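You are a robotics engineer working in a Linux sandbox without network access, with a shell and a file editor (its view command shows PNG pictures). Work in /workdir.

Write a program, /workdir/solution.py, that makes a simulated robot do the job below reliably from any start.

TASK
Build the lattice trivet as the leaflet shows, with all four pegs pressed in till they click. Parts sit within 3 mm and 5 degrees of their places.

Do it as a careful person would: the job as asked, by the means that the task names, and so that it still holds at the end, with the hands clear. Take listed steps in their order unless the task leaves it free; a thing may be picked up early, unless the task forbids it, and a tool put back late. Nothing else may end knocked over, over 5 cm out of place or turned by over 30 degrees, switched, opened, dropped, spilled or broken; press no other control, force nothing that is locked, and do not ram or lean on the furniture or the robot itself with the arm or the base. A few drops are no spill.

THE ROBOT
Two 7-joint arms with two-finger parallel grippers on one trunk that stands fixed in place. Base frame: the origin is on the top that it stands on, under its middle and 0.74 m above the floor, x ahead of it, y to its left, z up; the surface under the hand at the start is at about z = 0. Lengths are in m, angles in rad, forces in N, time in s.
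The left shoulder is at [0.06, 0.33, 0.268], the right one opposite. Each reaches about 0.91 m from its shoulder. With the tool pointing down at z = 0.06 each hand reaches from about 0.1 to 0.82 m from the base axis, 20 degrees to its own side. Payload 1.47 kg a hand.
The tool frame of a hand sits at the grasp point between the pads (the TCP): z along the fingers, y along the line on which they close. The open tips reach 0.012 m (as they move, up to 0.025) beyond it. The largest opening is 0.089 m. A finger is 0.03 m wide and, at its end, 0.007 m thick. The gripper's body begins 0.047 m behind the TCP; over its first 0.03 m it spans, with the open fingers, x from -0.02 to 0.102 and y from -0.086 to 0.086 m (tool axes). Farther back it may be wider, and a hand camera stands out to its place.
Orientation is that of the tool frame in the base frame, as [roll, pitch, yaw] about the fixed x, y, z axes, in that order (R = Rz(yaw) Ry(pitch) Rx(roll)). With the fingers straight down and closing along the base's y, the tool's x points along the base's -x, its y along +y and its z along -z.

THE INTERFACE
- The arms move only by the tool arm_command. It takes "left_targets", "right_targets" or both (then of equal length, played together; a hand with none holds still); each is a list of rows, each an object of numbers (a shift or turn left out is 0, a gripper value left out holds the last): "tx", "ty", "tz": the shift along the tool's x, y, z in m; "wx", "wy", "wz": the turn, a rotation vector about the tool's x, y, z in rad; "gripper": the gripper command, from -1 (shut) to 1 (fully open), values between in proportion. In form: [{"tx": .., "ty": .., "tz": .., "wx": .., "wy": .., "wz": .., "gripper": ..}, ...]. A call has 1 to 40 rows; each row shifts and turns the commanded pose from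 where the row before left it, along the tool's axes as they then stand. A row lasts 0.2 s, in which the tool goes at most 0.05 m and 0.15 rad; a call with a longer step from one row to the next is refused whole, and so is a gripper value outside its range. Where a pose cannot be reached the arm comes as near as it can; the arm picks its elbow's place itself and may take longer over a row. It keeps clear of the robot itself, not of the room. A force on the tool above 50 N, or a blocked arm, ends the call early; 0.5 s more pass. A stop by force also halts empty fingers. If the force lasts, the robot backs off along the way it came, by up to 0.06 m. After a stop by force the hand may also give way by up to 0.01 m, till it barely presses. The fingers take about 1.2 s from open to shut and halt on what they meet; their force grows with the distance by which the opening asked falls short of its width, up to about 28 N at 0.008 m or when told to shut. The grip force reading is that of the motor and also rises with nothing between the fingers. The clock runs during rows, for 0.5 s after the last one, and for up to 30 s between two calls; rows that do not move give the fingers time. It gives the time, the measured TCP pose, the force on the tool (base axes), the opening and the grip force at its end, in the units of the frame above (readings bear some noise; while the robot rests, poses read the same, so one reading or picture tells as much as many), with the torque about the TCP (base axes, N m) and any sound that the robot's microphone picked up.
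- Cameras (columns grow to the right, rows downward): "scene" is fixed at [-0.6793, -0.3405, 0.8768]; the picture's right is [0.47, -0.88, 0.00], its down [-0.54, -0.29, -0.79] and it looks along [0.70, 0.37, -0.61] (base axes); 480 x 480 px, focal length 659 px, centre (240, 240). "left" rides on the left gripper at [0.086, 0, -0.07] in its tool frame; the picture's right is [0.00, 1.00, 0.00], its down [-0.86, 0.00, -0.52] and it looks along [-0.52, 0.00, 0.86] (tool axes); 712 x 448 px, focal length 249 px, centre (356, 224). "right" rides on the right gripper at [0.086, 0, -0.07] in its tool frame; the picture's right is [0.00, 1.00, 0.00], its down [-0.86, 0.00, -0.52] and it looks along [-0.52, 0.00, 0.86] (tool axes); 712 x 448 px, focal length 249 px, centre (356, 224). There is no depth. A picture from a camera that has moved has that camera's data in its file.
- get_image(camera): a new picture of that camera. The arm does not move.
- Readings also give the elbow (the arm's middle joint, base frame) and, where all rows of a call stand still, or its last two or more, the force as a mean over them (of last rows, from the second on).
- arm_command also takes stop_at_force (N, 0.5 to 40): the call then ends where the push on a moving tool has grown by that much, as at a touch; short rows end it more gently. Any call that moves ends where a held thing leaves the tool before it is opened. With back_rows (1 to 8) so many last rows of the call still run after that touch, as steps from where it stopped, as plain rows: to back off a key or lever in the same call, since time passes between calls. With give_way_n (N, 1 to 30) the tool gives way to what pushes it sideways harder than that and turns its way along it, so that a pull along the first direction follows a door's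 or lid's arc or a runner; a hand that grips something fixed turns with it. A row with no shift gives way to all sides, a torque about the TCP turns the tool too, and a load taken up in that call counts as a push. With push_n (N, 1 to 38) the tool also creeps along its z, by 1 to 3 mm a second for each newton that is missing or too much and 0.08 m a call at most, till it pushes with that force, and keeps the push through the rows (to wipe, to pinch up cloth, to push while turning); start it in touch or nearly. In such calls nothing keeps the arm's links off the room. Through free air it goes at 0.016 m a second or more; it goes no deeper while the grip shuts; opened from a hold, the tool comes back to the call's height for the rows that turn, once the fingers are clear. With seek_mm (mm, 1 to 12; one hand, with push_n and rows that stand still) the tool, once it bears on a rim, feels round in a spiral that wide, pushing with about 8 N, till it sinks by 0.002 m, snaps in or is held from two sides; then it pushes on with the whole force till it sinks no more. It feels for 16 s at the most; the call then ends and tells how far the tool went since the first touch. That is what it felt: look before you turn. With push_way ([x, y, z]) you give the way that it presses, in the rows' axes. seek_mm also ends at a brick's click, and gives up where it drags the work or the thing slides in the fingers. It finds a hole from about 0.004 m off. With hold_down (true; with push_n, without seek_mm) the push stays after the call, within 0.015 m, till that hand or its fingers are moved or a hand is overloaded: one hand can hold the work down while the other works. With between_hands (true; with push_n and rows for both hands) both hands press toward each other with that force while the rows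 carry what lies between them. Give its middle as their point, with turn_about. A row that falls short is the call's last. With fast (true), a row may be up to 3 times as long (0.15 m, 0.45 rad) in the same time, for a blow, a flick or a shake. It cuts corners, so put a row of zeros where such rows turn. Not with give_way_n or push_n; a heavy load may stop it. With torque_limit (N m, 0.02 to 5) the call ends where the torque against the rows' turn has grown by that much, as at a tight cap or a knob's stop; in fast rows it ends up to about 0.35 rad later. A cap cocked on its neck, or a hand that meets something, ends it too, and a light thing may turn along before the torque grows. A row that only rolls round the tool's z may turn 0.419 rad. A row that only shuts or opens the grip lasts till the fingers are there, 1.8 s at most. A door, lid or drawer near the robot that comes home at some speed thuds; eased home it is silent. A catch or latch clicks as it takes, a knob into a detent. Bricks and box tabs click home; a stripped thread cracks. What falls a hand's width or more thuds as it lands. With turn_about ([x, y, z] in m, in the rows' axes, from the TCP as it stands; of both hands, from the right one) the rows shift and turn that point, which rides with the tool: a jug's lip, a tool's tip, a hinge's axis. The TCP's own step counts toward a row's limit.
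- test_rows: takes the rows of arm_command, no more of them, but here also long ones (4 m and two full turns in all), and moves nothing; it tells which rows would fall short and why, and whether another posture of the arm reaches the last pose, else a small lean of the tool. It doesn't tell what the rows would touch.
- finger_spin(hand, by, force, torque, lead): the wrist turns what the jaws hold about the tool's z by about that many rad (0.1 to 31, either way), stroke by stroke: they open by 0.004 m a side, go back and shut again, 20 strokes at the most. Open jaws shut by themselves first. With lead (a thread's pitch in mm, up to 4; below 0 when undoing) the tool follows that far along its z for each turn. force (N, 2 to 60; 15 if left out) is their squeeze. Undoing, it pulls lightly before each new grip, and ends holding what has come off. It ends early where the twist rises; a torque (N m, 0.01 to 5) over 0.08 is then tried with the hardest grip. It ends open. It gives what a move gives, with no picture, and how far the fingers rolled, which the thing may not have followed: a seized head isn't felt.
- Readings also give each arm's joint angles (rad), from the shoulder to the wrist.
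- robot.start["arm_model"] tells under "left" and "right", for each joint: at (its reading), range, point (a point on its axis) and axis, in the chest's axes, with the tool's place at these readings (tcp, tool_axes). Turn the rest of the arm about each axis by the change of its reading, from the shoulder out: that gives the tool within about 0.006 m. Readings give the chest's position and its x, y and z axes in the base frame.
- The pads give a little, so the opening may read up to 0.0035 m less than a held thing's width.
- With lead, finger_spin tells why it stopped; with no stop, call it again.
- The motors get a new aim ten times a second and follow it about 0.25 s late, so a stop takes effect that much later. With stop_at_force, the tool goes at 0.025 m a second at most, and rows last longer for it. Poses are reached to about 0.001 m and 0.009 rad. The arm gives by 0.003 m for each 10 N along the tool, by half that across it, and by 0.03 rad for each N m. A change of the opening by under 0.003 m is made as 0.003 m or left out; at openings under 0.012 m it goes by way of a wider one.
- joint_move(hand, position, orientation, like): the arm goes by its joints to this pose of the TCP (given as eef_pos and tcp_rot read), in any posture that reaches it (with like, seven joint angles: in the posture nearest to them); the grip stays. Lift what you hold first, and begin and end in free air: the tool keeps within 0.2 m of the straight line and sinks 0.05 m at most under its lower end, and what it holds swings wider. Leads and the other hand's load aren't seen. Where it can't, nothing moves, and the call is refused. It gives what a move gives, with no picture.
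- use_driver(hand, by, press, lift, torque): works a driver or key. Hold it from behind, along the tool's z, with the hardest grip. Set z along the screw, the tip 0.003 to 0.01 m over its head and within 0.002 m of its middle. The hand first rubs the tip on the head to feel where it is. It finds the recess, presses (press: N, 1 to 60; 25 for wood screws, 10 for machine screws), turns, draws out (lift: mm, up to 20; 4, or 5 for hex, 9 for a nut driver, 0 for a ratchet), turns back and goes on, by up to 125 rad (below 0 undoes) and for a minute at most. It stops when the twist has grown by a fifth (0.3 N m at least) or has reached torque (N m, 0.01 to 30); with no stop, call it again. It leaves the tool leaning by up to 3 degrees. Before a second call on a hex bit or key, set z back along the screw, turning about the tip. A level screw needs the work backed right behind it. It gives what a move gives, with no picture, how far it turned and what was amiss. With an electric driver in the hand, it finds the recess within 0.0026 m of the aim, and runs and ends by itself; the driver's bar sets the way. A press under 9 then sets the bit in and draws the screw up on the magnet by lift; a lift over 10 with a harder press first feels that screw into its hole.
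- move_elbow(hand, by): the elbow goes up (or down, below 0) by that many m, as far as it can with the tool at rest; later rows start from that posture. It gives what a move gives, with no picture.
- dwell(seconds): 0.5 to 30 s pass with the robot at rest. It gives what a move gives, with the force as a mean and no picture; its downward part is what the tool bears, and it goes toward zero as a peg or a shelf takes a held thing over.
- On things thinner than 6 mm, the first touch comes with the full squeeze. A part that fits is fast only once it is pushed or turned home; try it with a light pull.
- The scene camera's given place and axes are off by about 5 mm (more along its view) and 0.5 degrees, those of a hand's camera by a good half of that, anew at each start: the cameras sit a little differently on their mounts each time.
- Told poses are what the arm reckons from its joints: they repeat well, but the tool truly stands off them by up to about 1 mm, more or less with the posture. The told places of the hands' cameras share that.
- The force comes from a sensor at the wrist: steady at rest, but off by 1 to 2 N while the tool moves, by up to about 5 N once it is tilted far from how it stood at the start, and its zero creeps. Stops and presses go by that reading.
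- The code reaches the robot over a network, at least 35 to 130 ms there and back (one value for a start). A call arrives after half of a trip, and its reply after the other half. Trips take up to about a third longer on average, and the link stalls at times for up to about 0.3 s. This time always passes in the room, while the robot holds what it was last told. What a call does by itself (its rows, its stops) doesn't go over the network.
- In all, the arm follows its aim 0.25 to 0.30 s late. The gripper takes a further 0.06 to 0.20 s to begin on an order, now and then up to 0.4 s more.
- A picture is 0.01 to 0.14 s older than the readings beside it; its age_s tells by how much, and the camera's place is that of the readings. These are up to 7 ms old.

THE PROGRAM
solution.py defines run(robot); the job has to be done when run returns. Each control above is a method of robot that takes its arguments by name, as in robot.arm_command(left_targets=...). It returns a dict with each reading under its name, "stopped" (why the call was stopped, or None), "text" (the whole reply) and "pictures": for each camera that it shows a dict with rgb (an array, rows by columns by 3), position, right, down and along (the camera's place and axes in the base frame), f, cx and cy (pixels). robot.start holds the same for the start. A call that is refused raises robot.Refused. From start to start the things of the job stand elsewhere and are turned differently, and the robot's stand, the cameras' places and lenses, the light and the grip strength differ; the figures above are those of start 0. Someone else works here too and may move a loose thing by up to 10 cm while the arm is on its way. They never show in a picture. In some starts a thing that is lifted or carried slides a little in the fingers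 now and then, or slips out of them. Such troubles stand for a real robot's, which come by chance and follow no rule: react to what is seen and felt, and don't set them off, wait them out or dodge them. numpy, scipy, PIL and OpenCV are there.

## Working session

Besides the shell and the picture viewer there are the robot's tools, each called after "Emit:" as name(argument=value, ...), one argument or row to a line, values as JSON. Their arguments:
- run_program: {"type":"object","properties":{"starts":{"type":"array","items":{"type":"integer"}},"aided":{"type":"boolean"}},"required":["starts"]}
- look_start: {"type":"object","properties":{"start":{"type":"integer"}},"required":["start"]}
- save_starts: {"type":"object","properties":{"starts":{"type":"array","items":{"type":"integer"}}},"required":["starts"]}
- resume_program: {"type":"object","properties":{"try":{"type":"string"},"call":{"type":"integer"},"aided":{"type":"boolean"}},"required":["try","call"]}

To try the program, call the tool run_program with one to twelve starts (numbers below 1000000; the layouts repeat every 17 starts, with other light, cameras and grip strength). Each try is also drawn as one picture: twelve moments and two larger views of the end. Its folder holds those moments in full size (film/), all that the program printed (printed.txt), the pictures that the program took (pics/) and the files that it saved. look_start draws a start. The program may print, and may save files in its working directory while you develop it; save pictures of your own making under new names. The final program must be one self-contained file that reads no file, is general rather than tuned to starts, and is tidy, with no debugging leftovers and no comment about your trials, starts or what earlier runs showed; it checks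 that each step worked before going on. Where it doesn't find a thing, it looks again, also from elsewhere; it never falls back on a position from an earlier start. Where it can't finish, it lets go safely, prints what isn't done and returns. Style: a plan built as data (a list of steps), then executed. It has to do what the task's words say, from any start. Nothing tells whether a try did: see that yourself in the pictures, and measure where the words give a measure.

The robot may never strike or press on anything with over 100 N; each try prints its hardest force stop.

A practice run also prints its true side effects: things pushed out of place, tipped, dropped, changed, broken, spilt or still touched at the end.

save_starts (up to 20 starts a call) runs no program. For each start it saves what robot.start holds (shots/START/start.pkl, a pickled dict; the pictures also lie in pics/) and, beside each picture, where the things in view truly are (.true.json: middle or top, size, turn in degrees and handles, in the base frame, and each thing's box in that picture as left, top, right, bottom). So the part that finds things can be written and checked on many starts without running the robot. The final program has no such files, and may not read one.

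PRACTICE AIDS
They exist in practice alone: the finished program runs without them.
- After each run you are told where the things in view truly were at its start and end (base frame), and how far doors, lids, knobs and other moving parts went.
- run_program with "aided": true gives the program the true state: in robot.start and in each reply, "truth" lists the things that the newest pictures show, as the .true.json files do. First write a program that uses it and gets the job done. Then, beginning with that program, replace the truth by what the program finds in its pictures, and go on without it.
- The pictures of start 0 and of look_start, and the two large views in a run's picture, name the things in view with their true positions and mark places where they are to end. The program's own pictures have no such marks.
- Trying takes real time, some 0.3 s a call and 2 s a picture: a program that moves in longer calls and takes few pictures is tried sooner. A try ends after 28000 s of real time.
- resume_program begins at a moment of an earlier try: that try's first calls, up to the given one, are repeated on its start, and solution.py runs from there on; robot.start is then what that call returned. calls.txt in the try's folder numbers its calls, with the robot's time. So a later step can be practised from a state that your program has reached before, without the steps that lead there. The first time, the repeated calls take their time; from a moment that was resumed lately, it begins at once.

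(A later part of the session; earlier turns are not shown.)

```bash
cd /workdir && sed -n 1,470p src/f_job.py
```

```text
# ---------------------------------------------------------------- the job

VIEWPOINTS = {"left": [(0.40, 0.42, 180, 18), (0.40, 0.31, 180, 18), (0.32, 0.12, 150, 18)],
              "right": [(0.33, -0.13, 180, 15), (0.33, -0.02, 180, 15), (0.21, -0.04, 240, 0)]}
KIT = {"dark": 4, "pale": 4, "keeper": 2, "block": 1, "peg": 4}
# How far the fingertips reach down a part's sides. They must stay above the lattice, whose cells are too small.
GRIP_DEPTH = {"dark": 13 * MM, "pale": 6 * MM, "keeper": 5.5 * MM, "peg": 9 * MM}
# Grips as (mm to the side, degrees of lean, how much worse than the best).
BAR_GRIPS = [(along, lean, drawback + abs(lean) / 6) for lean in (0, -20, 20)
             for along, drawback in ((0, 0.0), (-32, 1.0), (32, 1.5), (-62, 1.2), (62, 1.6))]
PEG_GRIPS = [(0, 0, 0.0), (0, 20, 1.5), (0, -20, 1.5)]
LYING_GRIPS = [(-10, -25, 0.0), (-10, -35, 0.3), (-10, -45, 1.5), (0, -80, 4.0), (-10, -80, 4.2), (10, -80, 4.2)]
JAW_ROOM = 8 * MM
STAND_OFF = 0.09
RELAY = 2.0
ROOMY = 0.225


def is_lying(kind, pose):
    return kind == "peg" and pose[2, 2] < 0.7


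def grips(part):
    """The tool's poses in a part's frame at which it can be held, each with its drawback."""
    _, width, height = part.shape.size
    if part.kind == "peg":
        return [(shift(z=PEG_HEAD) @ spin(1, lean * DEG) @ shift(aside * MM, 0, tip_reach(width) - 3.5 * MM) @ DOWN, drawback)
                for aside, lean, drawback in (LYING_GRIPS if is_lying(part.kind, part.pose) else PEG_GRIPS)]
    height -= min(GRIP_DEPTH[part.kind], 6 * MM if part.astray else 1)
    return [(shift(along * MM, 0, max(height, 2 * MM + abs(lean) * MM / 4)) @ spin(1, lean * DEG) @ shift(z=tip_reach(width)) @ DOWN,
             drawback) for along, lean, drawback in BAR_GRIPS]


def is_true_grip(held):
    """Whether a part (in the tool's frame) is so held that it can be measured well enough to be put in."""
    grip = inv(held.pose)
    return held.kind == "peg" or held.shape.roll == 0 and abs(grip[0, 3]) < 40 * MM and abs(grip[0, 2]) < 2.5 * DEG


def same_poses(kind, pose):
    """The poses that a part's symmetry makes alike for the hand."""
    return [pose @ spin(2, angle * DEG) for angle in range(0, 360, 360 if is_lying(kind, pose) else 45 if kind == "peg" else 180)]


@dataclass(eq=False)
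class Place:
    """Where a part belongs, in the frame's axes."""
    name: str
    kind: str
    pose: np.ndarray


@functools.cache
def lattice(slats):
    """The frame and the slats at these places as one shape."""
    boxes = [np.sort(apply(place.pose, bounds), axis=0) for place in slats for bounds in SHAPES[place.kind].boxes]
    return Shape([*SHAPES["frame"].boxes, *boxes], FRAME_HOLES, 3 * MM)


@dataclass
class Carry:
    """A way to move a loose part: by which arm and grip, from which of its poses, to which goals (none: a free spot)."""
    effort: float
    arm: Arm
    grip: np.ndarray
    source: Thing
    start: np.ndarray
    goals: list


class Job:
    def __init__(self, robot):
        self.arms = {hand: Arm(robot, hand) for hand in HANDS}
        self.room = Room()
        self.frame, self.working = None, self.arms["right"]
        self.views, self.loose, self.tried, self.filled, self.clicked, self.done = [], [], [], {}, set(), set()
        for arm in self.arms.values():
            self.room.open_up(arm.pose)

    # ------------------------------------------------------------ getting about

    def other(self, arm):
        return self.arms[HANDS[arm.hand == "left"]]

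    @property
    def headway(self):
        """The height at which a part is carried clear of everything on the table."""
        tops = [Thing(place.kind, pose).top for place, pose in self.filled.items()] + [part.top for part in self.loose if part.astray]
        return max([34 * MM] + tops) + 11 * MM

    def travel(self, arm, pose, hover=0.0):
        """Takes the hand to that height above a pose, in a posture fit to work there; False where there is no way."""
        other = self.other(arm).balls()
        cost, posture = self.room.stance(arm.hand, pose, hover, other)
        track = None if cost > UNSAFE else self.room.route(
            arm.hand, arm.joints, posture, arm.riding, other, self.headway - 11 * MM)
        if track is None:
            note("no way", arm.hand, cost, pose[:3, 3])
            return False
        stops = [*chain(arm.hand, np.array(track))[0][:-1], shift(z=hover) @ pose]
        return all(arm.jump(stop, joints) for stop, joints in zip(stops, track))

    def park(self, arm):
        """Takes the hand up and as far to its own side as the room is known to allow."""
        side, spots = np.sign(BASES[arm.hand][1]), []
        for bearing, yaw in itertools.product(np.arange(-15, 91, 15) * DEG * side, (110 * DEG, -110 * DEG)):
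            spot = tool_pose(*BASES[arm.hand] + 0.27 * turn(2, bearing)[:2, 0], HIGH, bearing + yaw)
            spots.append((self.room.stance(arm.hand, spot)[0] - bearing * side, spot))
        if not any(self.travel(arm, spot) for _, spot in sorted(spots, key=first)[:4]):
            raise Trouble(f"the {arm.hand} arm cannot make room")

    def take_turn(self, arm):
        if arm is not self.working:
            self.park(self.other(arm))
            self.working = arm

    def body_room(self, tool):
        """The least room between the gripper's body and what lies on the table."""
        centres, radii = apply(tool, GRIPPER[1:, :3]), GRIPPER[1:, 3]
        return (np.min([centres[:, 2]] + [thing.distance(centres) for thing in self.built() + self.loose], axis=0) - radii).min()

    def ways_round(self, arm, kind, pose, grip):
        """The alike poses at which the arm can hold a part by this grip, each with its cost; the easiest first."""
        options = []
        for alike in same_poses(kind, pose):
            cost, posture = self.room.stance(arm.hand, alike @ grip, self.headway)
            if cost < UNSAFE and self.body_room(alike @ grip) > 2 * MM:
                options.append((cost + 0.05 * abs(posture[6]), alike))
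        return sorted(options, key=first)[:3]

    def approach(self, arm, tool, hover):
        return arm.reaches(tool) and self.travel(arm, tool, hover) and arm.can(tool)

    def visit(self, arm, kind, pose, grip, extra=0.0):
        """Takes the hand over a part's pose; gives the alike pose that it came to, or None."""
        self.take_turn(arm)
        for _, alike in self.ways_round(arm, kind, pose, grip):
            if self.approach(arm, alike @ grip, self.headway + extra - pose[2, 3]):
                return alike
        return None

    # ------------------------------------------------------------ looking

    def built(self, pose=None, but=None):
        """The frame with its slats, then each of the other parts that sit in it, in the base frame."""
        pose = self.frame.pose if pose is None else pose
        slats = tuple(place for place in SLATS if place in self.filled and place is not but)
        return [Thing("frame", pose, lattice(slats))] + [
            Thing(place.kind, pose @ own) for place, own in self.filled.items() if place not in SLATS and place is not but]

    def overview(self, arm, swing=0.0):
        self.take_turn(arm)
        return [arm.look() for x, y, yaw, tilt in VIEWPOINTS[arm.hand]
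                if self.travel(arm, tool_pose(x, y, HIGH, yaw * DEG + swing, tilt * DEG))]

    def close_looks(self, arm, spot, height):
        """Pictures of a spot from three sides."""
        self.take_turn(arm)
        spot = spot[:2]
        for centre, least in [(np.zeros(2), 0.18)] + [(base, 0.26) for base in BASES.values()]:
            spot = centre + (spot - centre) * max(1, least / np.linalg.norm(spot - centre))
        home = np.arctan2(*(BASES[arm.hand] - spot)[::-1])
        return [arm.look() for swing in (-80, 0, 80) if self.travel(arm, tool_pose(*spot, height, home + swing * DEG))]

    def inspect(self, spot, height):
        """Close pictures of a spot, by whichever hand can get there."""
        views = self.close_looks(self.working, spot, height)
        if len(views) < 3:
            views += self.close_looks(self.other(self.working), spot, height)
        self.views += views
        return views

    def see_frame(self, view, in_hand=()):
        before, *others = [*self.built(), *in_hand]
        share, frame = locate(before, view, others)
        if share < 0.57:
            raise Trouble("the frame is not where it was")
        self.frame = self.frame.at(fit(frame, [view], FINE[1:], AFLOAT * (1, 1, 1, 0.3, 0.3, 1), others).pose)
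        note("frame", share, step_of(inv(before.pose) @ self.frame.pose) * 1e3)

    def refind_frame(self, views, in_hand=()):
        """Searches the pictures for the frame and what sits in it; False where they do not show it."""
        evidence = table_map(views, TABLE_AREA, 9 * MM, lambda view: view.wood)
        peaks = footprint_peaks(evidence, TABLE_AREA, SHAPES["frame"].boxes, 0.3)[:3]
        checks = []
        for pose in [self.frame.pose] + [pose @ spin(2, k * np.pi / 2) for _, pose in peaks for k in range(4)]:
            guess, *others = [*self.built(pose), *in_hand]
            turned = abs(yaw_of(inv(self.frame.pose) @ pose))
            for view in best_views(guess, views)[:2] if turned <= np.pi / 2 else ():
                share, frame = locate(guess, view, others)
                checks.append((share - 0.15 * (turned > np.pi / 4), frame))
        share, frame = max(checks, key=first, default=(0, None))
        note("refind", share, step_of(inv(self.frame.pose) @ frame.pose) * 1e3)
        if share > 0.55:
            self.frame = self.frame.at(frame.pose)
            self.room.open_up(frame.pose, 0.2)
        return share > 0.55

    def ready_hands(self):
        for arm in self.arms.values():
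            arm.grip(22 * MM)

    def find_frame(self):
        for swing, arm in itertools.product((0, 0.7, -0.7), self.arms.values()):
            self.views += self.overview(arm, swing)
            self.room.leaflet = self.room.leaflet or find_leaflet(self.views)
            for self.frame in find_wood(self.views, {"frame": 1}):
                return self.room.open_up(self.frame.pose, 0.2)
        raise Trouble("the frame is not to be seen")

    def calibrate(self, hand):
        """Measures the camera's mounting on the frame, and its height by touching one of the frame's walls."""
        arm = self.arms[hand]
        views = self.close_looks(arm, self.frame.middle, 0.14)
        if len(views) < 2:
            raise Trouble(f"the {hand} hand cannot look at the frame")
        for view in views:
            self.see_frame(view)
        arm.mount = true_mount(arm.mount, self.frame, views)
        views[-1].remount(arm.mount)
        seen = self.frame = fit(self.frame, views[-1:], COARSE[2:] + FINE, AFLOAT)
        walls = [spin(2, angle * DEG) @ shift(0, HOLE * MM, (LOW_WALL, TOP)[angle % 180 > 0]) for angle in (0, 90, 180, 270)]
        grip = self.reach_wall([(arm, wall @ shift(z=tip_reach(0))) for wall in walls])[1]
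        self.see_frame(arm.look())
        arm.grip(0)
        wall = upright(seen.pose @ grip)
        arm.move(shift(z=10 * MM) @ wall)
        for _ in range(3):
            arm.settle()
            arm.feel(shift(z=-8 * MM) @ wall)
            arm.settle()
            error = arm.pose[2, 3] - wall[2, 3]
            note("touch", hand, error, arm.force, step_of(arm.mount) * 1e3)
            if abs(error) < 4 * MM:
                break
        arm.move(at_height(arm.aim, 0.12))
        arm.grip(22 * MM)
        if abs(error) > 4 * MM:
            raise Trouble("the frame is not felt where it is seen")
        arm.mount = inv(views[-1].tool) @ shift(z=error) @ views[-1].camera
        self.views += views
        for view in self.views:
            view.remount(self.arms[view.hand].mount)

    def missing(self):
        counts = {kind: count - sum(part.kind == kind for part in [*self.loose, *self.filled]) for kind, count in KIT.items()}
        return {kind: count for kind, count in counts.items() if count > 0}

    def free_holes(self):
        """The poses in which further pegs could stand in their block."""
        poses = [block.pose @ shift(x * MM, 0, PEG_IN_BLOCK) for block in self.loose if block.kind == "block" for x in BLOCK_HOLES]
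        return [pose for pose in poses if all(apart(pose, peg.pose) > 10 * MM for peg in self.loose if peg.kind == "peg")]

    def take_stock(self):
        """Lists the loose parts that the pictures show, beside those known to have gone astray."""
        self.loose = [part for part in self.loose if part.astray]
        wanted = {kind: count for kind, count in self.missing().items() if kind != "peg"}
        self.loose += find_wood(self.views, wanted, self.built() + self.loose)
        for pose in self.free_holes():
            share, peg = locate_peg(pose, best_views(Thing("peg", pose), self.views)[0], 8 * MM)
            self.loose += [peg] * int(share > 0.6)
        for thing in self.loose:
            self.room.open_up(thing.pose)
        note("found", self.room.leaflet is not None, self.missing(), [t.kind for t in self.loose if t.astray])

    def find_parts(self):
        self.views += self.overview(self.arms["right"])
        self.room.leaflet = find_leaflet(self.views) or self.room.leaflet
        self.take_stock()
        self.look_further()

    def look_further(self):
        """Looks from other sides for as long as parts are missing."""
        for swing, arm in itertools.product((-0.8, 0.8), (self.working, self.other(self.working))):
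            if self.missing():
                self.views += self.overview(arm, swing)
                self.take_stock()

    def see_in_place(self, place, views):
        """The pose (frame's axes) at which the pictures show a part in or close to its place, or None."""
        if place.kind == "peg":
            starts = [pose @ shift(z=z * MM) for z in np.arange(0, 18, 0.5) for pose in nearby(place.pose, 2 * MM)]
        elif place.kind == "keeper":
            starts = [pose @ spin(2, yaw * DEG) for yaw in np.arange(-5, 5.1, 0.5) for pose in nearby(place.pose, 9 * MM)]
        else:
            starts = [place.pose]
        checks = []
        for view in best_views(Thing(place.kind, self.frame.pose @ place.pose), views)[:2]:
            frame, *others = self.built(but=place)
            frame = fit(frame, [view], FINE, AFLOAT, [*others, Thing(place.kind, frame.pose @ place.pose)])
            others = self.built(frame.pose, but=place)
            part = scan(Thing(place.kind, frame.pose @ place.pose), view, frame.pose @ np.array(starts), others)
            part = fit(part, [view], FINE, LEVEL / 3, others)
            checks.append((presence(part, view, others), inv(frame.pose) @ part.pose))
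        share, pose = max(checks, key=first)
        note("in place", place.name, share, step_of(inv(place.pose) @ pose) * 1e3)
        return pose if share > {"keeper": 0.5, "peg": 0.38}.get(place.kind, 0.3) else None

    def check_places(self):
        """Looks closely at the parts that were put in. One that does not look as it should is to be gone over again."""
        views = self.inspect(self.frame.middle, 0.18)
        self.refind_frame(views)
        for place in list(self.filled):
            pose = self.see_in_place(place, views or self.views)
            if pose is None:
                self.done.discard(place.name)
            else:
                self.filled[place] = pose

    def place_of(self, part):
        """The open place in which a part sits, or nearly so, or None."""
        for place in PLACES:
            off = inv(self.frame.pose @ place.pose) @ part.pose
            aside, above, askew = {"keeper": (10, 3, 7), "peg": (3, 18, 180)}.get(part.kind, (3, 3, 3))
            if (place.kind == part.kind and place not in self.filled and part.shape.roll == 0 and off[2, 2] > 0.99
                    and np.abs(off[:2, 3]).max() < aside * MM and off[2, 3] < above * MM
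                    and np.arcsin(abs(off[1, 0])) < askew * DEG):
                return place
        return None

    def hunt(self, kind, spot):
        """Searches round a spot for a part in any pose, first from above and then from close by; gives it, or None."""
        for height, reach, least in ((0.18, 0.16, 0.4), (self.headway + 0.055, 0.025, 0.5)):
            views = self.inspect(spot, height)
            if len(views) < 2:
                return None
            search = Search(kind, views, [thing for thing in self.built() + self.loose if apart(thing.pose, shift(*spot)) < reach + 0.2])
            near = [place for place in PLACES if place.kind == kind and place not in self.filled
                    and apart(self.frame.pose @ place.pose, shift(*spot)) < reach]
            seated = [Thing(kind, self.frame.pose @ pose) for pose in (self.see_in_place(place, views) for place in near) if pose is not None]
            merit, part = max([(search.merit(part), part) for part in search.guesses(spot[:2], reach) + seated], key=first)
            note("hunt", kind, merit, part.shape.roll, part.middle * 1e3, np.arccos(part.pose[2, 2]) / DEG, spy(part, views[0]))
            if merit < least:
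                return None
            spot = part.middle
        return part

    def find_missing(self, spot):
        for kind, count in self.missing().items():
            for _ in range(count * (kind != "block")):
                if not (part := self.hunt(kind, spot)):
                    break
                if place := self.place_of(part):
                    self.filled[place] = inv(self.frame.pose) @ part.pose
                else:
                    self.loose.append(part)

    def survey(self, spot):
        """Takes in the whole table anew. What is missing is sought first where the trouble was."""
        arm = self.working
        self.views = self.overview(arm) + self.overview(self.other(arm))
        if not self.refind_frame(self.views):
            raise Trouble("the frame is not to be seen")
        self.check_places()
        self.find_missing(spot)
        self.take_stock()
        self.look_further()
        grid = [np.array([x, y]) for x in (0.15, 0.38, 0.6) for y in (-0.2, 0.03, 0.26, 0.5)]
        for other in [self.frame.middle] + sorted(grid, key=lambda other: np.linalg.norm(other - spot[:2])):
            self.find_missing(other)

    # ------------------------------------------------------------ shifting the frame

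    def reach_wall(self, spots):
        """Brings a hand over the easiest of some spots (arm, pose in the frame's axes); gives the arm and its grip."""
        options = []
        for (arm, spot), angle in itertools.product(spots, (0, np.pi)):
            grip = spot @ spin(2, angle) @ DOWN
            cost = self.room.stance(arm.hand, upright(self.frame.pose @ grip), self.headway)[0]
            options += [(cost + 0.3 * (arm is not self.working), arm, grip)] * int(cost < UNSAFE)
        for _, arm, grip in sorted(options, key=first)[:8]:
            self.take_turn(arm)
            if self.approach(arm, upright(self.frame.pose @ grip), self.headway):
                return arm, grip
        raise Trouble("no hand can reach the frame")

    def cramp(self, poses):
        """For poses of the frame: by how much its open places lie too near the robot or the leaflet for a hand."""
        spots = np.array([place.pose[:, 3] for place in PLACES if place.kind == "peg" or place not in self.filled])
        points = (spots @ poses.transpose(0, 2, 1))[..., :3].reshape(-1, 3)
        short = [ROOMY - np.linalg.norm(points[:, :2] - base, axis=1) for base in BASES.values()]
        short += [0.16 - np.linalg.norm(points[:, :2], axis=1), 0.08 - self.room.from_leaflet(points + (0, 0, 0.08))]
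        return np.linalg.norm(np.max(short, axis=0).clip(min=0).reshape(len(poses), -1), axis=1)

    def roomy_way(self):
        """The poses along which the frame can slide to where the hands have more room, and the bars in that way."""
        ticks = np.arange(-14, 15) * 0.01
        moves = np.array(list(itertools.product(ticks, ticks, np.arange(-3, 4) * 8 * DEG)))
        ways = np.tile(self.frame.pose, (len(moves), 9, 1, 1))
        ways[..., :2, 3] += moves[:, None, :2] * np.linspace(0, 1, 9)[:, None]
        ways[..., :3, :3] = turn(2, moves[:, 2:] * np.linspace(0, 1, 9)) @ self.frame.pose[:3, :3]
        costs = self.cramp(ways[:, -1]) + 0.2 * np.linalg.norm(moves * (1, 1, 0.1), axis=1)
        outlines = [apply(thing.pose, grid_in(thing.shape.bounds * (1, 1, 0), 10 * MM)) for thing in self.loose]
        best = (self.cramp(self.frame.pose[None])[0] - 20 * MM, [], [])
        for index in costs.argsort():
            if costs[index] < best[0]:
                gaps = [[np.abs(apply(back, points)[:, :2]).max(1).min() - 95 * MM for back in inv(ways[index])] for points in outlines]
                things = [thing for thing, gap in zip(self.loose, gaps) if min(gap) < min(24 * MM, gap[0] - MM)]
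                cost = costs[index] + sum(0.025 if thing.kind in ROLLED else np.inf for thing in things)
                best = min(best, (cost, list(ways[index]), things), key=first)
        return best[1:]

    def make_room(self):
        """Takes the frame by a wall and slides it to where the hands can work on all of it."""
        way, bars = self.roomy_way()
        note("room", self.cramp(self.frame.pose[None]), way and step_of(inv(way[0]) @ way[-1]) * 1e3, len(bars))
        if not way:
            return
        for bar in bars:
            self.set_aside(bar, [self.frame.at(pose) for pose in way])
        wall, spots = 18 * MM, []
        for angle, along in itertools.product((0, 90, 180, 270), range(-48, 49, 16)):
            spot = spin(2, angle * DEG) @ shift(along * MM, HOLE * MM, 7 * MM + tip_reach(wall))
            if self.finger_room(self.frame, way[0] @ spot @ DOWN, wall) > MM and (angle % 180 == 0 or not self.filled):
                spots += [(arm, spot) for arm in self.arms.values()
                          if all(self.room.stance(arm.hand, way[-1] @ spot @ spin(2, a) @ DOWN)[0] < UNSAFE for a in (0, np.pi))]
        arm, grip = self.reach_wall(spots)
        arm.grip(wall + JAW_ROOM)
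        self.see_frame(arm.look())
        path = [upright(pose @ inv(way[0]) @ self.frame.pose @ grip) for pose in way]
        arm.move(at_height(path[0], arm.aim[2, 3]))
        self.close_on(arm, path[0], TOP - 7 * MM, wall)
        blocked = not arm.can(*path) or arm.feel(*path, force=10, step=5 * MM, swing=DEG)
        self.frame = Thing("frame", arm.pose @ inv(path[0]) @ self.frame.pose)
        self.room.open_up(self.frame.pose, 0.2)
        self.let_go(arm)
        arm.move(at_height(arm.aim, 0.12))
        self.see_frame(arm.look())
        if blocked:
            raise Trouble("the frame does not slide")

    # ------------------------------------------------------------ fetching

    def finger_room(self, part, tool, width):
        """The least room between the fingertips, opened for a part of that width, and the things round it."""
        tips = finger_boxes(width + JAW_ROOM)[[0, 3]]
        points = apply(tool, np.vstack([grid_in(tip.clip((-1, -1, 0), 1), 5 * MM) for tip in tips]))
        return min([points[:, 2].min() + MM] + [thing.distance(points).min() for thing in self.built() + self.loose if thing is not part])

    def doubt(self, arm, tool):
        """The drawback of working once more at a pose where this step has met trouble."""
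        return sum(1.5 for hand, pose in self.tried if hand == arm.hand and apart(pose, tool) < 12 * MM and np.allclose(pose, tool, atol=0.2))

    def takes(self, source):
        """Ways to pick a loose part up and put it on a free spot."""
        for arm, (grip, drawback) in itertools.product(self.arms.values(), grips(source)):
            for cost, start in self.ways_round(arm, source.kind, source.pose, grip):
                room = self.finger_room(source, start @ grip, source.shape.size[1])
                effort = cost + drawback + 0.5 * (arm is not self.working) + 200 * max(0, 3 * MM - room)
                if room > -2 * MM:
                    yield Carry(effort + self.doubt(arm, start @ grip), arm, grip, source, start, [])

    def carries(self, kind, seat):
        """Ways to bring a loose part of this kind to its seat, or to where it can be taken better."""
        puts = {}
        for arm, (grip, drawback) in itertools.product(self.arms.values(), grips(Thing(kind, np.eye(4)))):
            if is_true_grip(Thing(kind, inv(grip))) and (ways := self.ways_round(arm, kind, seat, grip)):
                puts[arm.hand, grip.tobytes()] = (ways[0][0] + self.doubt(arm, ways[0][1] @ grip), drawback, [goal for _, goal in ways])
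        for carry in [carry for source in self.loose if source.kind == kind for carry in self.takes(source)]:
            effort = carry.effort + 15 * apart(carry.start, self.frame.pose) * (kind != "peg")
            if put := puts.get((carry.arm.hand, carry.grip.tobytes())):
                yield replace(carry, effort=effort + put[0], goals=put[2])
            if puts and kind != "peg":
                yield replace(carry, effort=effort + RELAY + min(cost + drawback for cost, drawback, _ in puts.values()))

    def reach_part(self, carries):
        """Brings a hand over a part by the easiest of some carries that it can make; gives that one."""
        carries = sorted(carries, key=lambda carry: carry.effort)
```

```bash
cd /workdir && sed -n 471,930p src/f_job.py
```

```text
        note("plan", [(round(c.effort, 1), c.arm.hand[0], round(c.grip[0, 3] * 1e3), round(np.arcsin(c.grip[0, 2]) / DEG), not c.goals) for c in carries[:4]])
        for carry in carries[:40]:
            arm, tool = carry.arm, carry.start @ carry.grip
            self.take_turn(arm)
            if ((not carry.goals or any(arm.reaches(goal @ carry.grip) for goal in carry.goals))
                    and self.approach(arm, tool, self.headway)):
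                self.tried.append((arm.hand, tool))
                return carry
            note("cannot", carry.arm.hand)
        raise Trouble("no hand can carry the part")

    def close_on(self, arm, tool, depth, width):
        """Brings the open fingers in by that depth along a part's sides, and shuts them on it."""
        arm.move(tool @ shift(z=-depth - 5 * MM))
        arm.settle()
        if arm.feel(tool, force=4.0, step=4 * MM):
            raise Trouble("the fingers met something beside the part")
        arm.grip(0)
        note("grip", arm.gap * 1e3, step_of(inv(tool) @ arm.pose) * 1e3)
        if abs(arm.gap - width) > 3 * MM:
            raise Trouble("the fingers did not close on the part")

    def pick(self, carry):
        """Takes the part and lifts it."""
        arm, source, lift = carry.arm, carry.source, self.headway
        self.loose = [thing for thing in self.loose if thing is not source]
        width = source.shape.size[1]
        arm.grip(width + JAW_ROOM)
        share, part = locate_part(source.alike(carry.start), arm.look(), self.built())
        note("see", part.kind, share, step_of(inv(carry.start) @ part.pose) * 1e3, part.pose[2, 3] * 1e3)
        if share < (0.45 if source.astray else 0.6):
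            raise Trouble("the part is not where it was")
        tool = (part.pose if source.astray else upright(part.pose)) @ carry.grip
        arm.move(at_height(tool, arm.aim[2, 3]))
        self.close_on(arm, tool, GRIP_DEPTH[part.kind], width)
        held = inv(arm.pose) @ part.pose
        arm.held = part.at(shift(y=-held[1, 3]) @ held)
        arm.move(shift(z=lift) @ arm.aim, step=0.015)
        self.see_held(arm, arm.look())

    def see_held(self, arm, view):
        """Measures how the part lies in the fingers, in which it may have slid."""
        if not arm.holding:
            raise Trouble("the part has slipped out")
        before, others = arm.load(), self.built()
        part = fit(before, [view], FINE, IN_HAND, others)
        slides = [shift(x * MM, 0, z * MM) @ shift(z=0.02) @ spin(1, pitch * DEG) @ shift(z=-0.02)
                  for x in range(-14, 15) for z in range(-8, 7, 2) for pitch in range(-14, 15)]
        slid = scan(before, view, arm.pose @ np.array(slides) @ arm.held.pose, others)
        slid = fit(slid, [view], FINE, IN_HAND * (2, 1, 3, 1, 3, 1), others)
        if support(slid, view, others)[0] > max(support(part, view, others)[0] + 0.2, 0.88 if part.shape.black else 0.72):
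            note("SLID", support(part, view, others))
            part = slid
        note("held", support(part, view, others), step_of(inv(before.pose) @ part.pose) * 1e3, arm.gap * 1e3, spy(part, view))
        arm.held = part.at(inv(arm.pose) @ part.pose)

    def let_go(self, arm):
        arm.grip(arm.gap + 8 * MM)
        arm.held = None

    # ------------------------------------------------------------ setting aside

    def free_spots(self, arm, taken):
        """Poses in which the held part could lie on the table, the best for taking it up again first."""
        rest = arm.held.at(PEG_LYING if arm.held.kind == "peg" else np.eye(4))
        outline = apply(rest.pose, grid_in(rest.shape.bounds * (1, 1, 0), 20 * MM))
        spots = []
        for x, y, yaw in itertools.product(np.arange(0.14, 0.6, 0.03), np.arange(-0.2, 0.5, 0.03),
                                           range(0, 360 if rest.kind == "peg" else 180, 30)):
            spot = flat(x, y, 0, yaw * DEG)
            room = min(box_distance(thing.shape.bounds[None], apply(inv(thing.pose) @ spot, outline)).min()
                       for thing in [self.frame, *self.loose, *taken])
            if room > 25 * MM and self.room.on_table(apply(spot, outline)):
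                spots.append((max(abs(apart(spot, shift(*base)) - 0.42) for base in BASES.values()) - min(room, 0.05), spot @ rest.pose))
        options = []
        for drawback, spot in sorted(spots, key=first)[:30]:
            for hand, grip in ((arm, inv(arm.held.pose)), (self.other(arm), grips(rest)[0][0])):
                drawback += min([cost for cost, _ in self.ways_round(hand, rest.kind, spot, grip)], default=UNSAFE)
            options.append((drawback, spot))
        return [spot for _, spot in sorted(options, key=first)]

    def put_away(self, arm, taken=()):
        """Puts the held part on a free spot of the table, or a peg that can be stood up back into its block."""
        into_block = arm.held.kind == "peg" and arm.held.pose[2, 2] < -0.5
        for spot in (self.free_holes() if into_block else self.free_spots(arm, taken))[:8]:
            spot = self.visit(arm, arm.held.kind, spot, inv(arm.held.pose))
            if spot is not None:
                view = arm.look()
                self.see_held(arm, view)
                if into_block:
                    spot = self.see_block(view, arm.load()) @ spot
                tool = spot @ inv(arm.held.pose)
                arm.move(at_height(tool, arm.aim[2, 3]), shift(z=20 * MM) @ tool, step=0.015)
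                arm.settle()
                arm.feel(shift(z=-2 * MM) @ tool, force=2.0)
                note("put away", step_of(inv(spot) @ arm.load().pose) * 1e3, arm.force)
                if into_block and arm.load().pose[2, 3] > spot[2, 3] + 11 * MM:
                    arm.push(8, seek=True)
                    note("sought", step_of(inv(spot) @ arm.load().pose) * 1e3, arm.force, arm.text[-200:])
                    if arm.load().pose[2, 3] > spot[2, 3] + 11 * MM:
                        raise Trouble("the peg does not go into its block")
                self.loose.append(arm.held.at(spot))
                self.let_go(arm)
                return arm.rise(self.headway)
        raise Trouble("there is no free spot for the part")

    def see_block(self, view, load):
        """Measures the block anew; gives the move by which it and its pegs turned out to be off."""
        block = next(thing for thing in self.loose if thing.kind == "block")
        pegs = [peg for peg in self.loose if peg.kind == "peg" and not peg.astray]
        share, seen = locate(block, view, [load, *pegs, *self.built()])
        move = upright(seen.pose) @ inv(upright(block.pose))
        note("block", share, step_of(inv(block.pose) @ seen.pose) * 1e3)
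        if share < 0.5:
            raise Trouble("the block is not where it was")
        for thing in [block, *pegs]:
            thing.pose = move @ thing.pose
        return move

    def meetings(self, giver):
        """Ways to pass the held bar on a quarter turn nearer to upright: the giver's pose, the turn and the taker's grip."""
        taker, held, options = self.other(giver), giver.held, []
        holds_at = apply(inv(held.pose), np.array([0, 0, tip_reach(giver.gap)]))[0]
        for quarters in [quarters for quarters in (1, -1) if held.rolled(quarters).shape.roll != 2]:
            turned = held.rolled(quarters)
            ends = [way @ grip for grip, _ in grips(turned)[:5] for way in same_poses(held.kind, np.eye(4))]
            ends = sorted([grip for grip in ends if abs(grip[0, 3] - holds_at) > 56 * MM], key=lambda grip: abs(grip[0, 3]))[:2]
            for x, y, yaw in itertools.product((0.28, 0.36, 0.44), np.arange(-0.2, 0.21, 0.05), range(0, 360, 20)):
                bar = flat(x, y, self.headway + 30 * MM, yaw * DEG) @ spin(0, quarters * np.pi / 4)
                meeting = bar @ inv(held.pose)
                crossed = (meeting @ turned.pose)[1, 2] * BASES[taker.hand][1] < 0.1
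                if crossed or self.room.from_leaflet(apply(bar, held.shape.points)).min() < 0.03:
                    continue
                cost, posture = self.room.stance(giver.hand, meeting)
                for grip in ends if cost < UNSAFE else ():
                    start = meeting @ turned.pose @ grip @ shift(z=-STAND_OFF)
                    effort = cost + self.room.stance(taker.hand, start, other=giver.balls(posture))[0]
                    options.append((effort + 5 * max(0, 0.2 - apart(bar, self.frame.pose)), meeting, quarters, grip))
        note("meet", [round(float(o[0]), 1) for o in sorted(options, key=first)[:8]])
        return [option[1:] for option in sorted(options, key=first)[:8]]

    def hand_over(self, giver):
        """Passes the held bar to the other hand, which takes it by its other two long faces."""
        taker = self.other(giver)
        for meeting, quarters, grip in self.meetings(giver):
            tool = meeting @ giver.held.rolled(quarters).pose @ grip
            if self.travel(giver, meeting) and self.travel(taker, tool @ shift(z=-STAND_OFF)) and taker.can(tool):
                break
            self.park(taker)
        else:
            raise Trouble("the hands cannot meet")
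        try:
            self.see_held(giver, giver.look())
            bar = giver.load().rolled(quarters)
            taker.grip(bar.shape.size[1] + 2 * JAW_ROOM)
            taker.look()
            self.close_on(taker, bar.pose @ grip, 15 * MM, bar.shape.size[1])
            taker.held, giver.held, self.working = bar.at(inv(taker.pose) @ bar.pose), None, taker
        finally:
            idle = self.other(self.working)
            idle.grip(36 * MM)
            idle.move(idle.aim @ shift(z=-0.07), step=0.015)
            self.park(idle)
        self.see_held(taker, taker.look())

    def relay(self, taken=()):
        """Turns the held part upright and puts it where it can be taken up well."""
        while self.working.held.shape.roll:
            self.hand_over(self.working)
        self.put_away(self.working, taken)

    def set_aside(self, part, taken=()):
        self.pick(self.reach_part(self.takes(part)))
        self.relay(taken)

    def clear_up(self):
        """Brings the parts that have fallen back into order, the uppermost first."""
        for _ in range(6):
            strays = [part for part in self.loose if part.astray]
            if not strays:
                return
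            self.set_aside(max(strays, key=lambda part: part.top))
        raise Trouble("a fallen part cannot be stood up")

    # ------------------------------------------------------------ placing

    def line_up(self, arm, slot, offset):
        """Brings the held part to an offset from its slot by sight; gives the last picture."""
        for again in (False, True):
            view = arm.look()
            self.see_held(arm, view)
            self.see_frame(view, [arm.load()])
            if not is_true_grip(arm.held):
                raise Trouble("the part has turned in the fingers")
            tool = self.frame.pose @ slot @ offset @ inv(arm.held.pose)
            arm.move(*[at_height(tool, max(arm.aim[2, 3], tool[2, 3]))] * (not again), tool, step=0.015)
        return view

    def lower_slat(self, arm, slot):
        """Dips the near end into its pocket and slides it to the pocket's back, so that the far end clears."""
        dark = arm.held.kind == "dark"
        rim, back = (TOP - FLOOR, -1) if dark else (LOW_WALL - FLOOR, -0.5)
        self.line_up(arm, slot, shift(z=TOP - FLOOR + 5 * MM))
        seat, end = self.frame.pose @ slot, shift(arm.held.shape.bounds[0, 0])

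        def tool(along, depth, tilt=0, swing=0):
            dipped = shift(along * MM, 0, rim - depth * MM) @ spin(2, swing * DEG) @ spin(1, -tilt * DEG)
            return seat @ end @ dipped @ inv(arm.held.pose @ end)

        def borne():
            arm.settle()
            note("borne", arm.force - free, step_of(inv(seat) @ arm.load().pose) * 1e3)
            return arm.force[2] - free[2] > 1.1

        arm.move(tool(1, -2.5, 4), step=0.015)
        arm.settle()
        free = arm.force
        touched = any(arm.feel(goal, force=8) for goal in (tool(1, 2.5, 4), tool(back, 2.5, 4), tool(back, 3)))
        if dark:
            for swing in (0.5, -0.5, 0.9, -0.9):
                if touched or not borne():
                    break
                touched = arm.feel(tool(-1.5, 3, 0, swing), force=8)
            if touched or borne():
                return False
        for along in (-0.3,) if dark else (-0.3, -1, 0.4, -1.7, 1.1):
            if along != -0.3:
                arm.move(tool(along, -1))
                arm.settle()
            arm.feel(tool(along, 18.5 if dark else 4), force=8)
            height = (inv(seat) @ arm.load().pose)[2, 3]
            note("entered", touched, height * 1e3, arm.force)
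            if height < (4 if dark else 8.7) * MM:
                return True
        return False

    def lower_keeper(self, arm, slot):
        """Comes down just outside the high walls' ends, then moves in against them."""
        outward = np.sign(slot[1, 3] * slot[1, 1])
        self.line_up(arm, slot, shift(0, outward * 1.5 * MM, 15 * MM))
        seat = self.frame.pose @ slot
        arm.settle()
        low = shift(z=seat[2, 3] + 11 * MM - arm.tips) @ at_height(arm.aim, arm.pose[2, 3])
        arm.feel(low, shift(*-outward * 1.7 * MM * seat[:3, 1]) @ low, force=4)
        note("entered", arm.force, step_of(inv(seat) @ arm.load().pose) * 1e3)
        return (inv(seat) @ arm.load().pose)[2, 3] < 9 * MM

    def lower_peg(self, arm, slot):
        """Goes into the keeper's hole, draws that over the frame's, and pushes on till the peg is stuck."""
        view = self.line_up(arm, slot, shift(z=TOP - FLOOR + 15 * MM))
        seat = self.frame.pose @ slot
        share, hole = locate_near(Thing("hole", seat @ shift(z=TOP - FLOOR)), view, 9 * MM, [arm.load()])
        note("hole", share, step_of(inv(seat) @ hole.pose) * 1e3)
        if share < 0.6:
            raise Trouble("the keeper's hole is not to be seen")
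        grip = inv(arm.held.pose)
        arm.move(hole.pose @ shift(z=3 * MM) @ grip, step=0.015)
        arm.settle()
        arm.feel(hole.pose @ shift(z=-6 * MM) @ grip, force=4)
        note("entered", arm.force, step_of(inv(seat) @ arm.load().pose) * 1e3)
        if arm.load().pose[2, 3] > hole.pose[2, 3] - 2.5 * MM:
            return False
        if apart(arm.load().pose, seat) > 0.8 * MM:
            arm.feel(at_height(seat @ grip, arm.aim[2, 3]), force=5)
        for force, seek in ((8, False), (11, False), (14, False), (14, True)):
            arm.push(force, seek)
            note("pushed", force, seek, arm.force, step_of(inv(seat) @ arm.load().pose) * 1e3, arm.text[-200:] * seek)
            if arm.load().pose[2, 3] < seat[2, 3] + 8 * MM:
                break
        return arm.holding and self.peg_is_in(arm)

    def peg_is_in(self, arm):
        """Whether the held peg is so deep in a hole that it would lift the frame."""
        offs = [(inv(self.frame.pose @ place.pose) @ arm.load().pose)[:3, 3] for place in PLACES if place.kind == "peg"]
        return arm.held.kind == "peg" and any(np.hypot(x, y) < 5 * MM and z < 17.5 * MM for x, y, z in offs)

    def put_in(self, place):
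        """Fetches a part, by way of a free spot where need be, and leaves it in its place."""
        lower = {"keeper": self.lower_keeper, "peg": self.lower_peg}.get(place.kind, self.lower_slat)
        for _ in range(5):
            carry = self.reach_part(self.carries(place.kind, self.frame.pose @ place.pose))
            self.pick(carry)
            arm = self.working
            for _ in range(2 if carry.goals and not arm.held.shape.roll else 0):
                goal = self.visit(arm, place.kind, self.frame.pose @ place.pose, inv(arm.held.pose))
                if goal is None:
                    break
                self.tried.append((arm.hand, goal @ carry.grip))
                if lower(arm, inv(self.frame.pose) @ goal):
                    self.filled[place] = place.pose @ shift(z=10 * MM * (place.kind == "peg"))
                    self.tried = []
                    self.let_go(arm)
                    return arm.rise(self.headway + 5 * MM - arm.tips)
                arm.move(shift(z=self.headway - arm.load().pose[2, 3]) @ arm.aim, step=0.015)
            self.relay()
        raise Trouble("the part does not go in")

    def hover_over(self, place):
        """Brings an empty hand over a place; gives the arm."""
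        pose, arm = self.frame.pose @ place.pose, self.working
        if apart(pose, arm.pose) > 40 * MM or arm.pose[2, 2] > -0.99:
            grip = shift(z=tip_reach(0) + 5 * MM) @ DOWN
            ways = [(self.ways_round(hand, place.kind, pose, grip), hand) for hand in (arm, self.other(arm))]
            ways = sorted([(way[0][0] + (hand is not arm), hand) for way, hand in ways if way], key=first)
            if all(self.visit(hand, place.kind, pose @ shift(z=20 * MM), grip, 20 * MM) is None for _, hand in ways):
                raise Trouble("no hand can reach the part")
        return self.working

    def confirm(self, arm, place):
        """Looks at a part in its place from close by."""
        arm.move(at_height(arm.aim, self.headway + 35 * MM))
        arm.grip(22 * MM)
        view = arm.look()
        self.see_frame(view)
        pose = self.see_in_place(place, [view])
        if pose is None:
            self.filled.pop(place, None)
            raise Trouble("the part is not to be seen in its place")
        self.filled[place] = pose

    def lay(self, place):
        """Puts a bar in and presses its middle down with the shut fingertips, whose height then tells how it sits."""
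        if place not in self.filled:
            self.put_in(place)
        arm = self.hover_over(place)
        x, y, top = apply(self.frame.pose @ place.pose, SHAPES[place.kind].size * (0, 0, 1))
        arm.grip(0)
        arm.move(tool_pose(x, y, top + 20 * MM + tip_reach(0), yaw_of(arm.aim @ DOWN)))
        arm.settle()
        for force in (6, 14):
            arm.feel(shift(z=top - 10 * MM - arm.tips) @ arm.aim, force=force)
            note("press", force, (arm.tips - top) * 1e3, arm.force)
            if arm.tips - top < 1.2 * MM:
                break
        if abs(arm.tips - top) > 2 * MM:
            del self.filled[place]
            raise Trouble("the part does not sit in its place")
        self.confirm(arm, place)

    def start_peg(self, place):
        if place not in self.filled:
            self.put_in(place)
            self.confirm(self.working, place)

    def press_peg(self, place):
        """Pushes the peg with the shut fingertips, harder and harder, till it clicks."""
        self.start_peg(place)
        arm = self.hover_over(place)
        self.confirm(arm, place)
        x, y, top = apply(self.frame.pose @ place.pose, SHAPES["peg"].size * (0, 0, 1))
        arm.grip(0)
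        arm.move(tool_pose(x, y, top + 18 * MM + tip_reach(0), yaw_of(arm.aim @ DOWN)))
        for force in (8, 13, 17, 21, 25, 29, 33, 38, 38):
            arm.push(force)
            note("press", force, (arm.tips - top) * 1e3, arm.force)
            self.clicked |= {place} if "snap" in arm.text else set()
            if arm.tips - top < (1.5 * MM if place in self.clicked else -4 * MM):
                break
        high = arm.tips - top
        self.confirm(arm, place)
        if abs(high) > 2 * MM:
            raise Trouble("the peg does not go home")

    def stand_back(self):
        self.park(self.working)

    # ------------------------------------------------------------ after trouble

    def back_off(self):
        """Lifts the working hand clear of the table."""
        arm = self.working
        if arm.held and arm.holding and self.peg_is_in(arm) or not arm.held and arm.gap > 3 * MM and arm.tips < TOP:
            self.let_go(arm)
        arm.held = arm.held if arm.holding else None
        arm.play([at_height(arm.aim, max(arm.aim[2, 3], 0.12))], 0.015, 0.14)
        arm.settle()
        arm.aim = arm.pose

    def recover(self):
        """Puts down what is held, and looks anew at whatever may have changed."""
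        arm = self.working
        spot = apply(arm.pose, np.array([0, 0, tip_reach(arm.gap)]))
        self.back_off()
        self.done.discard("clear up")
        self.done -= {name for name, action, _ in PLAN if action is Job.make_room and any(p not in self.filled for p in SLATS)}
        if arm.held:
            self.refind_frame([arm.look()], [arm.load()])
            self.put_away(arm)
        arm.grip(22 * MM)
        if "find the parts" in self.done:
            self.survey(spot)
        else:
            self.views = []
            self.find_frame()

    def set_down(self):
        """Lowers what is still held onto whatever lies below."""
        arm = self.working
        if arm.held:
            arm.feel(shift(z=-arm.load().pose[2, 3]) @ arm.aim, step=4 * MM)
            self.let_go(arm)
            arm.rise(0.08)

    def give_up(self):
        for action in (self.back_off, lambda: self.working.held and self.put_away(self.working), self.set_down, self.stand_back):
            with contextlib.suppress(Trouble):
                action()


SLATS = [*[Place(f"lay dark slat {i + 1}", "dark", flat(0, y * MM, FLOOR, 0)) for i, y in enumerate(LANES)],
         *[Place(f"lay pale slat {i + 1}", "pale", flat(x * MM, 0, FLOOR, np.pi / 2)) for i, x in enumerate(LANES)]]
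KEEPERS = [Place(f"lay keeper {i + 1}", "keeper", flat(0, y * MM, LOW_WALL, 0)) for i, y in enumerate((-HOLE, HOLE))]
PEGS = [Place(f"press in peg {i + 1}", "peg", flat(x * MM, y * MM, FLOOR, 0))
        for i, (x, y) in enumerate(itertools.product((-HOLE, HOLE), repeat=2))]
PLACES = SLATS + KEEPERS + PEGS
# All pegs are started before one is pressed, since its click jolts a loose keeper out of line.
PLAN = [
    ("ready the hands", Job.ready_hands, ()),
    ("find the frame", Job.find_frame, ()),
    *[(f"calibrate the {hand} hand", Job.calibrate, (hand,)) for hand in HANDS],
    ("find the parts", Job.find_parts, ()),
    ("clear up", Job.clear_up, ()),
    ("make room for the slats", Job.make_room, ()),
    *[(place.name, Job.lay, (place,)) for place in SLATS[:-1]],
    ("make room for the pegs", Job.make_room, ()),
    *[(place.name, Job.lay, (place,)) for place in SLATS[-1:] + KEEPERS],
    *[(f"start peg {i + 1}", Job.start_peg, (place,)) for i, place in enumerate(PEGS)],
    *[(place.name, Job.press_peg, (place,)) for place in PEGS],
    ("check the trivet", Job.check_places, ()),
    ("stand back", Job.stand_back, ()),
]
MOST_TRIES = 5


def run(robot):
    job, troubles, lost = Job(robot), [], False
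    dev_start(job)
    while steps := [step for step in PLAN if step[0] not in job.done]:
        name, action, arguments = steps[0]
        try:
            if lost:
                job.recover()
                lost = False
                continue
            dev_step(job, name)
            action(job, *arguments)
            job.done.add(name)
            troubles = [step for step in troubles if step != name]
        except Trouble as trouble:
            note("TROUBLE", trouble)
            print(f"{name}: {trouble}")
            troubles, lost = troubles + [name], True
            if troubles.count(name) >= MOST_TRIES:
                job.give_up()
                print("Not done:", ", ".join(step[0] for step in PLAN if step[0] not in job.done))
                return
```

```bash
cd /workdir && cat dev/ld.py dev/top.py dev/res.sh dev/lg.sh dev/m.py dev/ok.py dev/ed.py build.sh; ls runs | tail -12; cat runs/032_start29/printed.txt | head -30
```

```text
import sys,glob; sys.path.insert(0,'/workdir/dev')
for _f in sorted(glob.glob('/workdir/src/[a-y]_*.py')): exec(compile(open(_f).read(),_f,'exec'))
from data import *
import time
np.set_printoptions(precision=2,suppress=True,linewidth=170)
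def mkview(d):
    h=d['hand']; r=d['read']
    return View(d['pic'],pose_of(r[h+'_eef_pos'],Rotation.from_euler('xyz',r[h+'_tcp_rot']).as_matrix()),r[h+'_finger_gap'])
def draw(view,things=(),k=1,mask=False,gain=1.3,others=True):
    im=np.clip(view.rgb*gain,0,255).astype(np.uint8)
    if mask: im[~view.clear]=im[~view.clear]//2+np.array([0,0,110],np.uint8)
    im=cv2.resize(im,None,fx=k,fy=k,interpolation=cv2.INTER_CUBIC)
    for t in things:
        _,px,_=view.edges(t,[o for o in things if o is not t] if others else [])
        for u,v in np.rint((px+0.5)*k-0.5).astype(int): im[v,u]=(0,255,0)
    return im[::-1,::-1]
def mont(ims,n=2,path='/workdir/dev/z.png'):
    ims=[np.dstack([i]*3) if i.ndim==2 else i for i in ims]
    while len(ims)%n: ims.append(ims[0]*0)
    cv2.imwrite(path,np.vstack([np.hstack(ims[i:i+n]) for i in range(0,len(ims),n)])[...,::-1])
VERB=[True]
def note(*a):
    if VERB[0]: print(*a)
spy=lambda *a:""
class Run:
    def __init__(s,d):
        d=sorted(glob.glob(f'/workdir/runs/{d}*'))[0]; s.V,s.F=pickle.load(open(d+'/views.pkl','rb'))
    def view(s,i):
        d=s.V[i]; return View(d['pic'],d['hand'],d['tool'],d['gap'],d['mount'])
    def things(s,i,k=1): return [Thing(a,b[k]) for a,b in s.F.get(i,{}).items()]
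from ld import *
VERB[0]=False
NAMES={'dark slat':'dark','pale slat':'pale','keeper bar':'keeper','black peg':'peg','trivet frame':'frame'}
def plan_pic(truth,found=(),k=1100,x0=-0.15,y0=-0.25,w=.7,h=.85):
    im=np.full((int(w*k),int(h*k),3),235,np.uint8)
    P=lambda p:np.c_[(y0+h-p[:,1])*k,(x0+w-p[:,0])*k].astype(np.int32)
    for b in FIXED[[0,1,-1,-2]]: cv2.fillConvexPoly(im,cv2.convexHull(P(corners(b))),(120,120,120))
    for t in truth:
        kind=NAMES.get(t['name'],'block' if 'block' in t['name'] else None)
        if not kind: continue
        pose=flat(*t['centre'][:2],0,t['yaw']*DEG)
        col=dict(dark=(110,60,40),pale=(230,200,120),keeper=(200,140,60),peg=(0,0,0),frame=(210,170,130),block=(170,170,110))[kind]
        b=SHAPES[kind].bounds
        if kind=='frame': cv2.polylines(im,[cv2.convexHull(P(apply(pose,corners(b))))],True,col,6)
        else: cv2.fillConvexPoly(im,cv2.convexHull(P(apply(pose,corners(b)))),col)
    for t in found: cv2.polylines(im,[cv2.convexHull(P(apply(t.pose,corners(t.shape.bounds))))],True,(0,0,255),1)
    return im
def alltruth(R,a,b):
    out=[]
    for i in range(b-1,a-1,-1):
        for t in R.V[i]['truth'] or []:
            if not any(o['name']==t['name'] and np.linalg.norm(np.array(o['centre'])-t['centre'])<0.008 for o in out): out.append(t)
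    return out
if __name__=='__main__':
    ims=[]
    for arg in sys.argv[1:]:
        run,step,a,b=arg.split(':'); R=Run(run); S=pickle.load(open(f'/workdir/runs/{run}/states.pkl','rb'))[step]
        ims.append(cv2.resize(plan_pic(alltruth(R,int(a),int(b)),[Thing(*t) for t in S['loose']+[S['frame']]]),None,fx=.5,fy=.5,interpolation=cv2.INTER_AREA))
    mont(ims,min(3,len(ims)))
#!/bin/sh
# usage: res.sh RUN "step name" [chaos] -> builds solution.py resuming at that step, prints the call number
cd /workdir; d=$(ls -d /workdir/runs/$1 /workdir/runs/$1* 2>/dev/null | head -1); sh build.sh
python - "$d" "$2" "${3:-None}" "${4:-}" <<'PY'
import sys,pickle
d,n,c,stop=sys.argv[1:]; s=open('solution.py').read().replace("CHAOS = None",f"CHAOS = {c}").replace("STOP = None",f"STOP = {stop!r}")
if n!='-':
    s=s.replace("RESUME = None",f"RESUME = ({d+'/states.pkl'!r}, {n!r})"); print(d.split('/')[-1], pickle.load(open(d+'/states.pkl','rb'))[n]['call'])
open('solution.py','w').write(s)
PY
#!/bin/sh
# usage: lg.sh RUNGLOB [pattern]
d=$(ls -d /workdir/runs/$1 /workdir/runs/$1* 2>/dev/null | head -1)
grep -E "${2:-.}" $d/log.txt | grep -vE "${3:-jump|plan}" | cut -c1-${4:-170}
from ld import *
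R=Run(sys.argv[1]); ims=[]
for i in map(int,sys.argv[2].split(',')):
    v=R.view(i); im=draw(v,R.things(i) if len(sys.argv)>3 else [])
    ims.append(cv2.resize(im,None,fx=.7,fy=.7,interpolation=cv2.INTER_AREA))
mont(ims,2)
import sys,glob,re
for d in sorted(glob.glob(f'/workdir/runs/{sys.argv[1]}*')):
    try: L=open(d+'/log.txt').read().split('\n')
    except OSError: print(d,'no log'); continue
    print('==',d.split('/')[-1])
    for l in L:
        if re.search(sys.argv[2] if len(sys.argv)>2 else r'CHAOS|TROUBLE (?!chaos)|hunt|Error|sought',l): print(' ',re.sub(r' +',' ',l)[:150])
def sub(path,*pairs):
    p='/workdir/src/'+path; s=open(p).read()
    for a,b in zip(pairs[::2],pairs[1::2]):
        assert s.count(a)==1,(path,a,s.count(a)); s=s.replace(a,b)
    open(p,'w').write(s)
def span(path,a,b,new):
    p='/workdir/src/'+path; s=open(p).read(); i=s.index(a); j=s.index(b,i+1) if b else len(s)
    open(p,'w').write(s[:i]+new+s[j:])
cd /workdir && cat src/[a-z]_*.py > solution.py && python -c "import ast;ast.parse(open('solution.py').read())"
029_start7
029_start8
030_start11
031_start11
032_start17
032_start18
032_start19
032_start21
032_start23
032_start25
032_start26
032_start29
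make room for the slats: there is no free spot for the part
make room for the slats: there is no free spot for the part
make room for the slats: there is no free spot for the part
clear up: the left arm fell short
```

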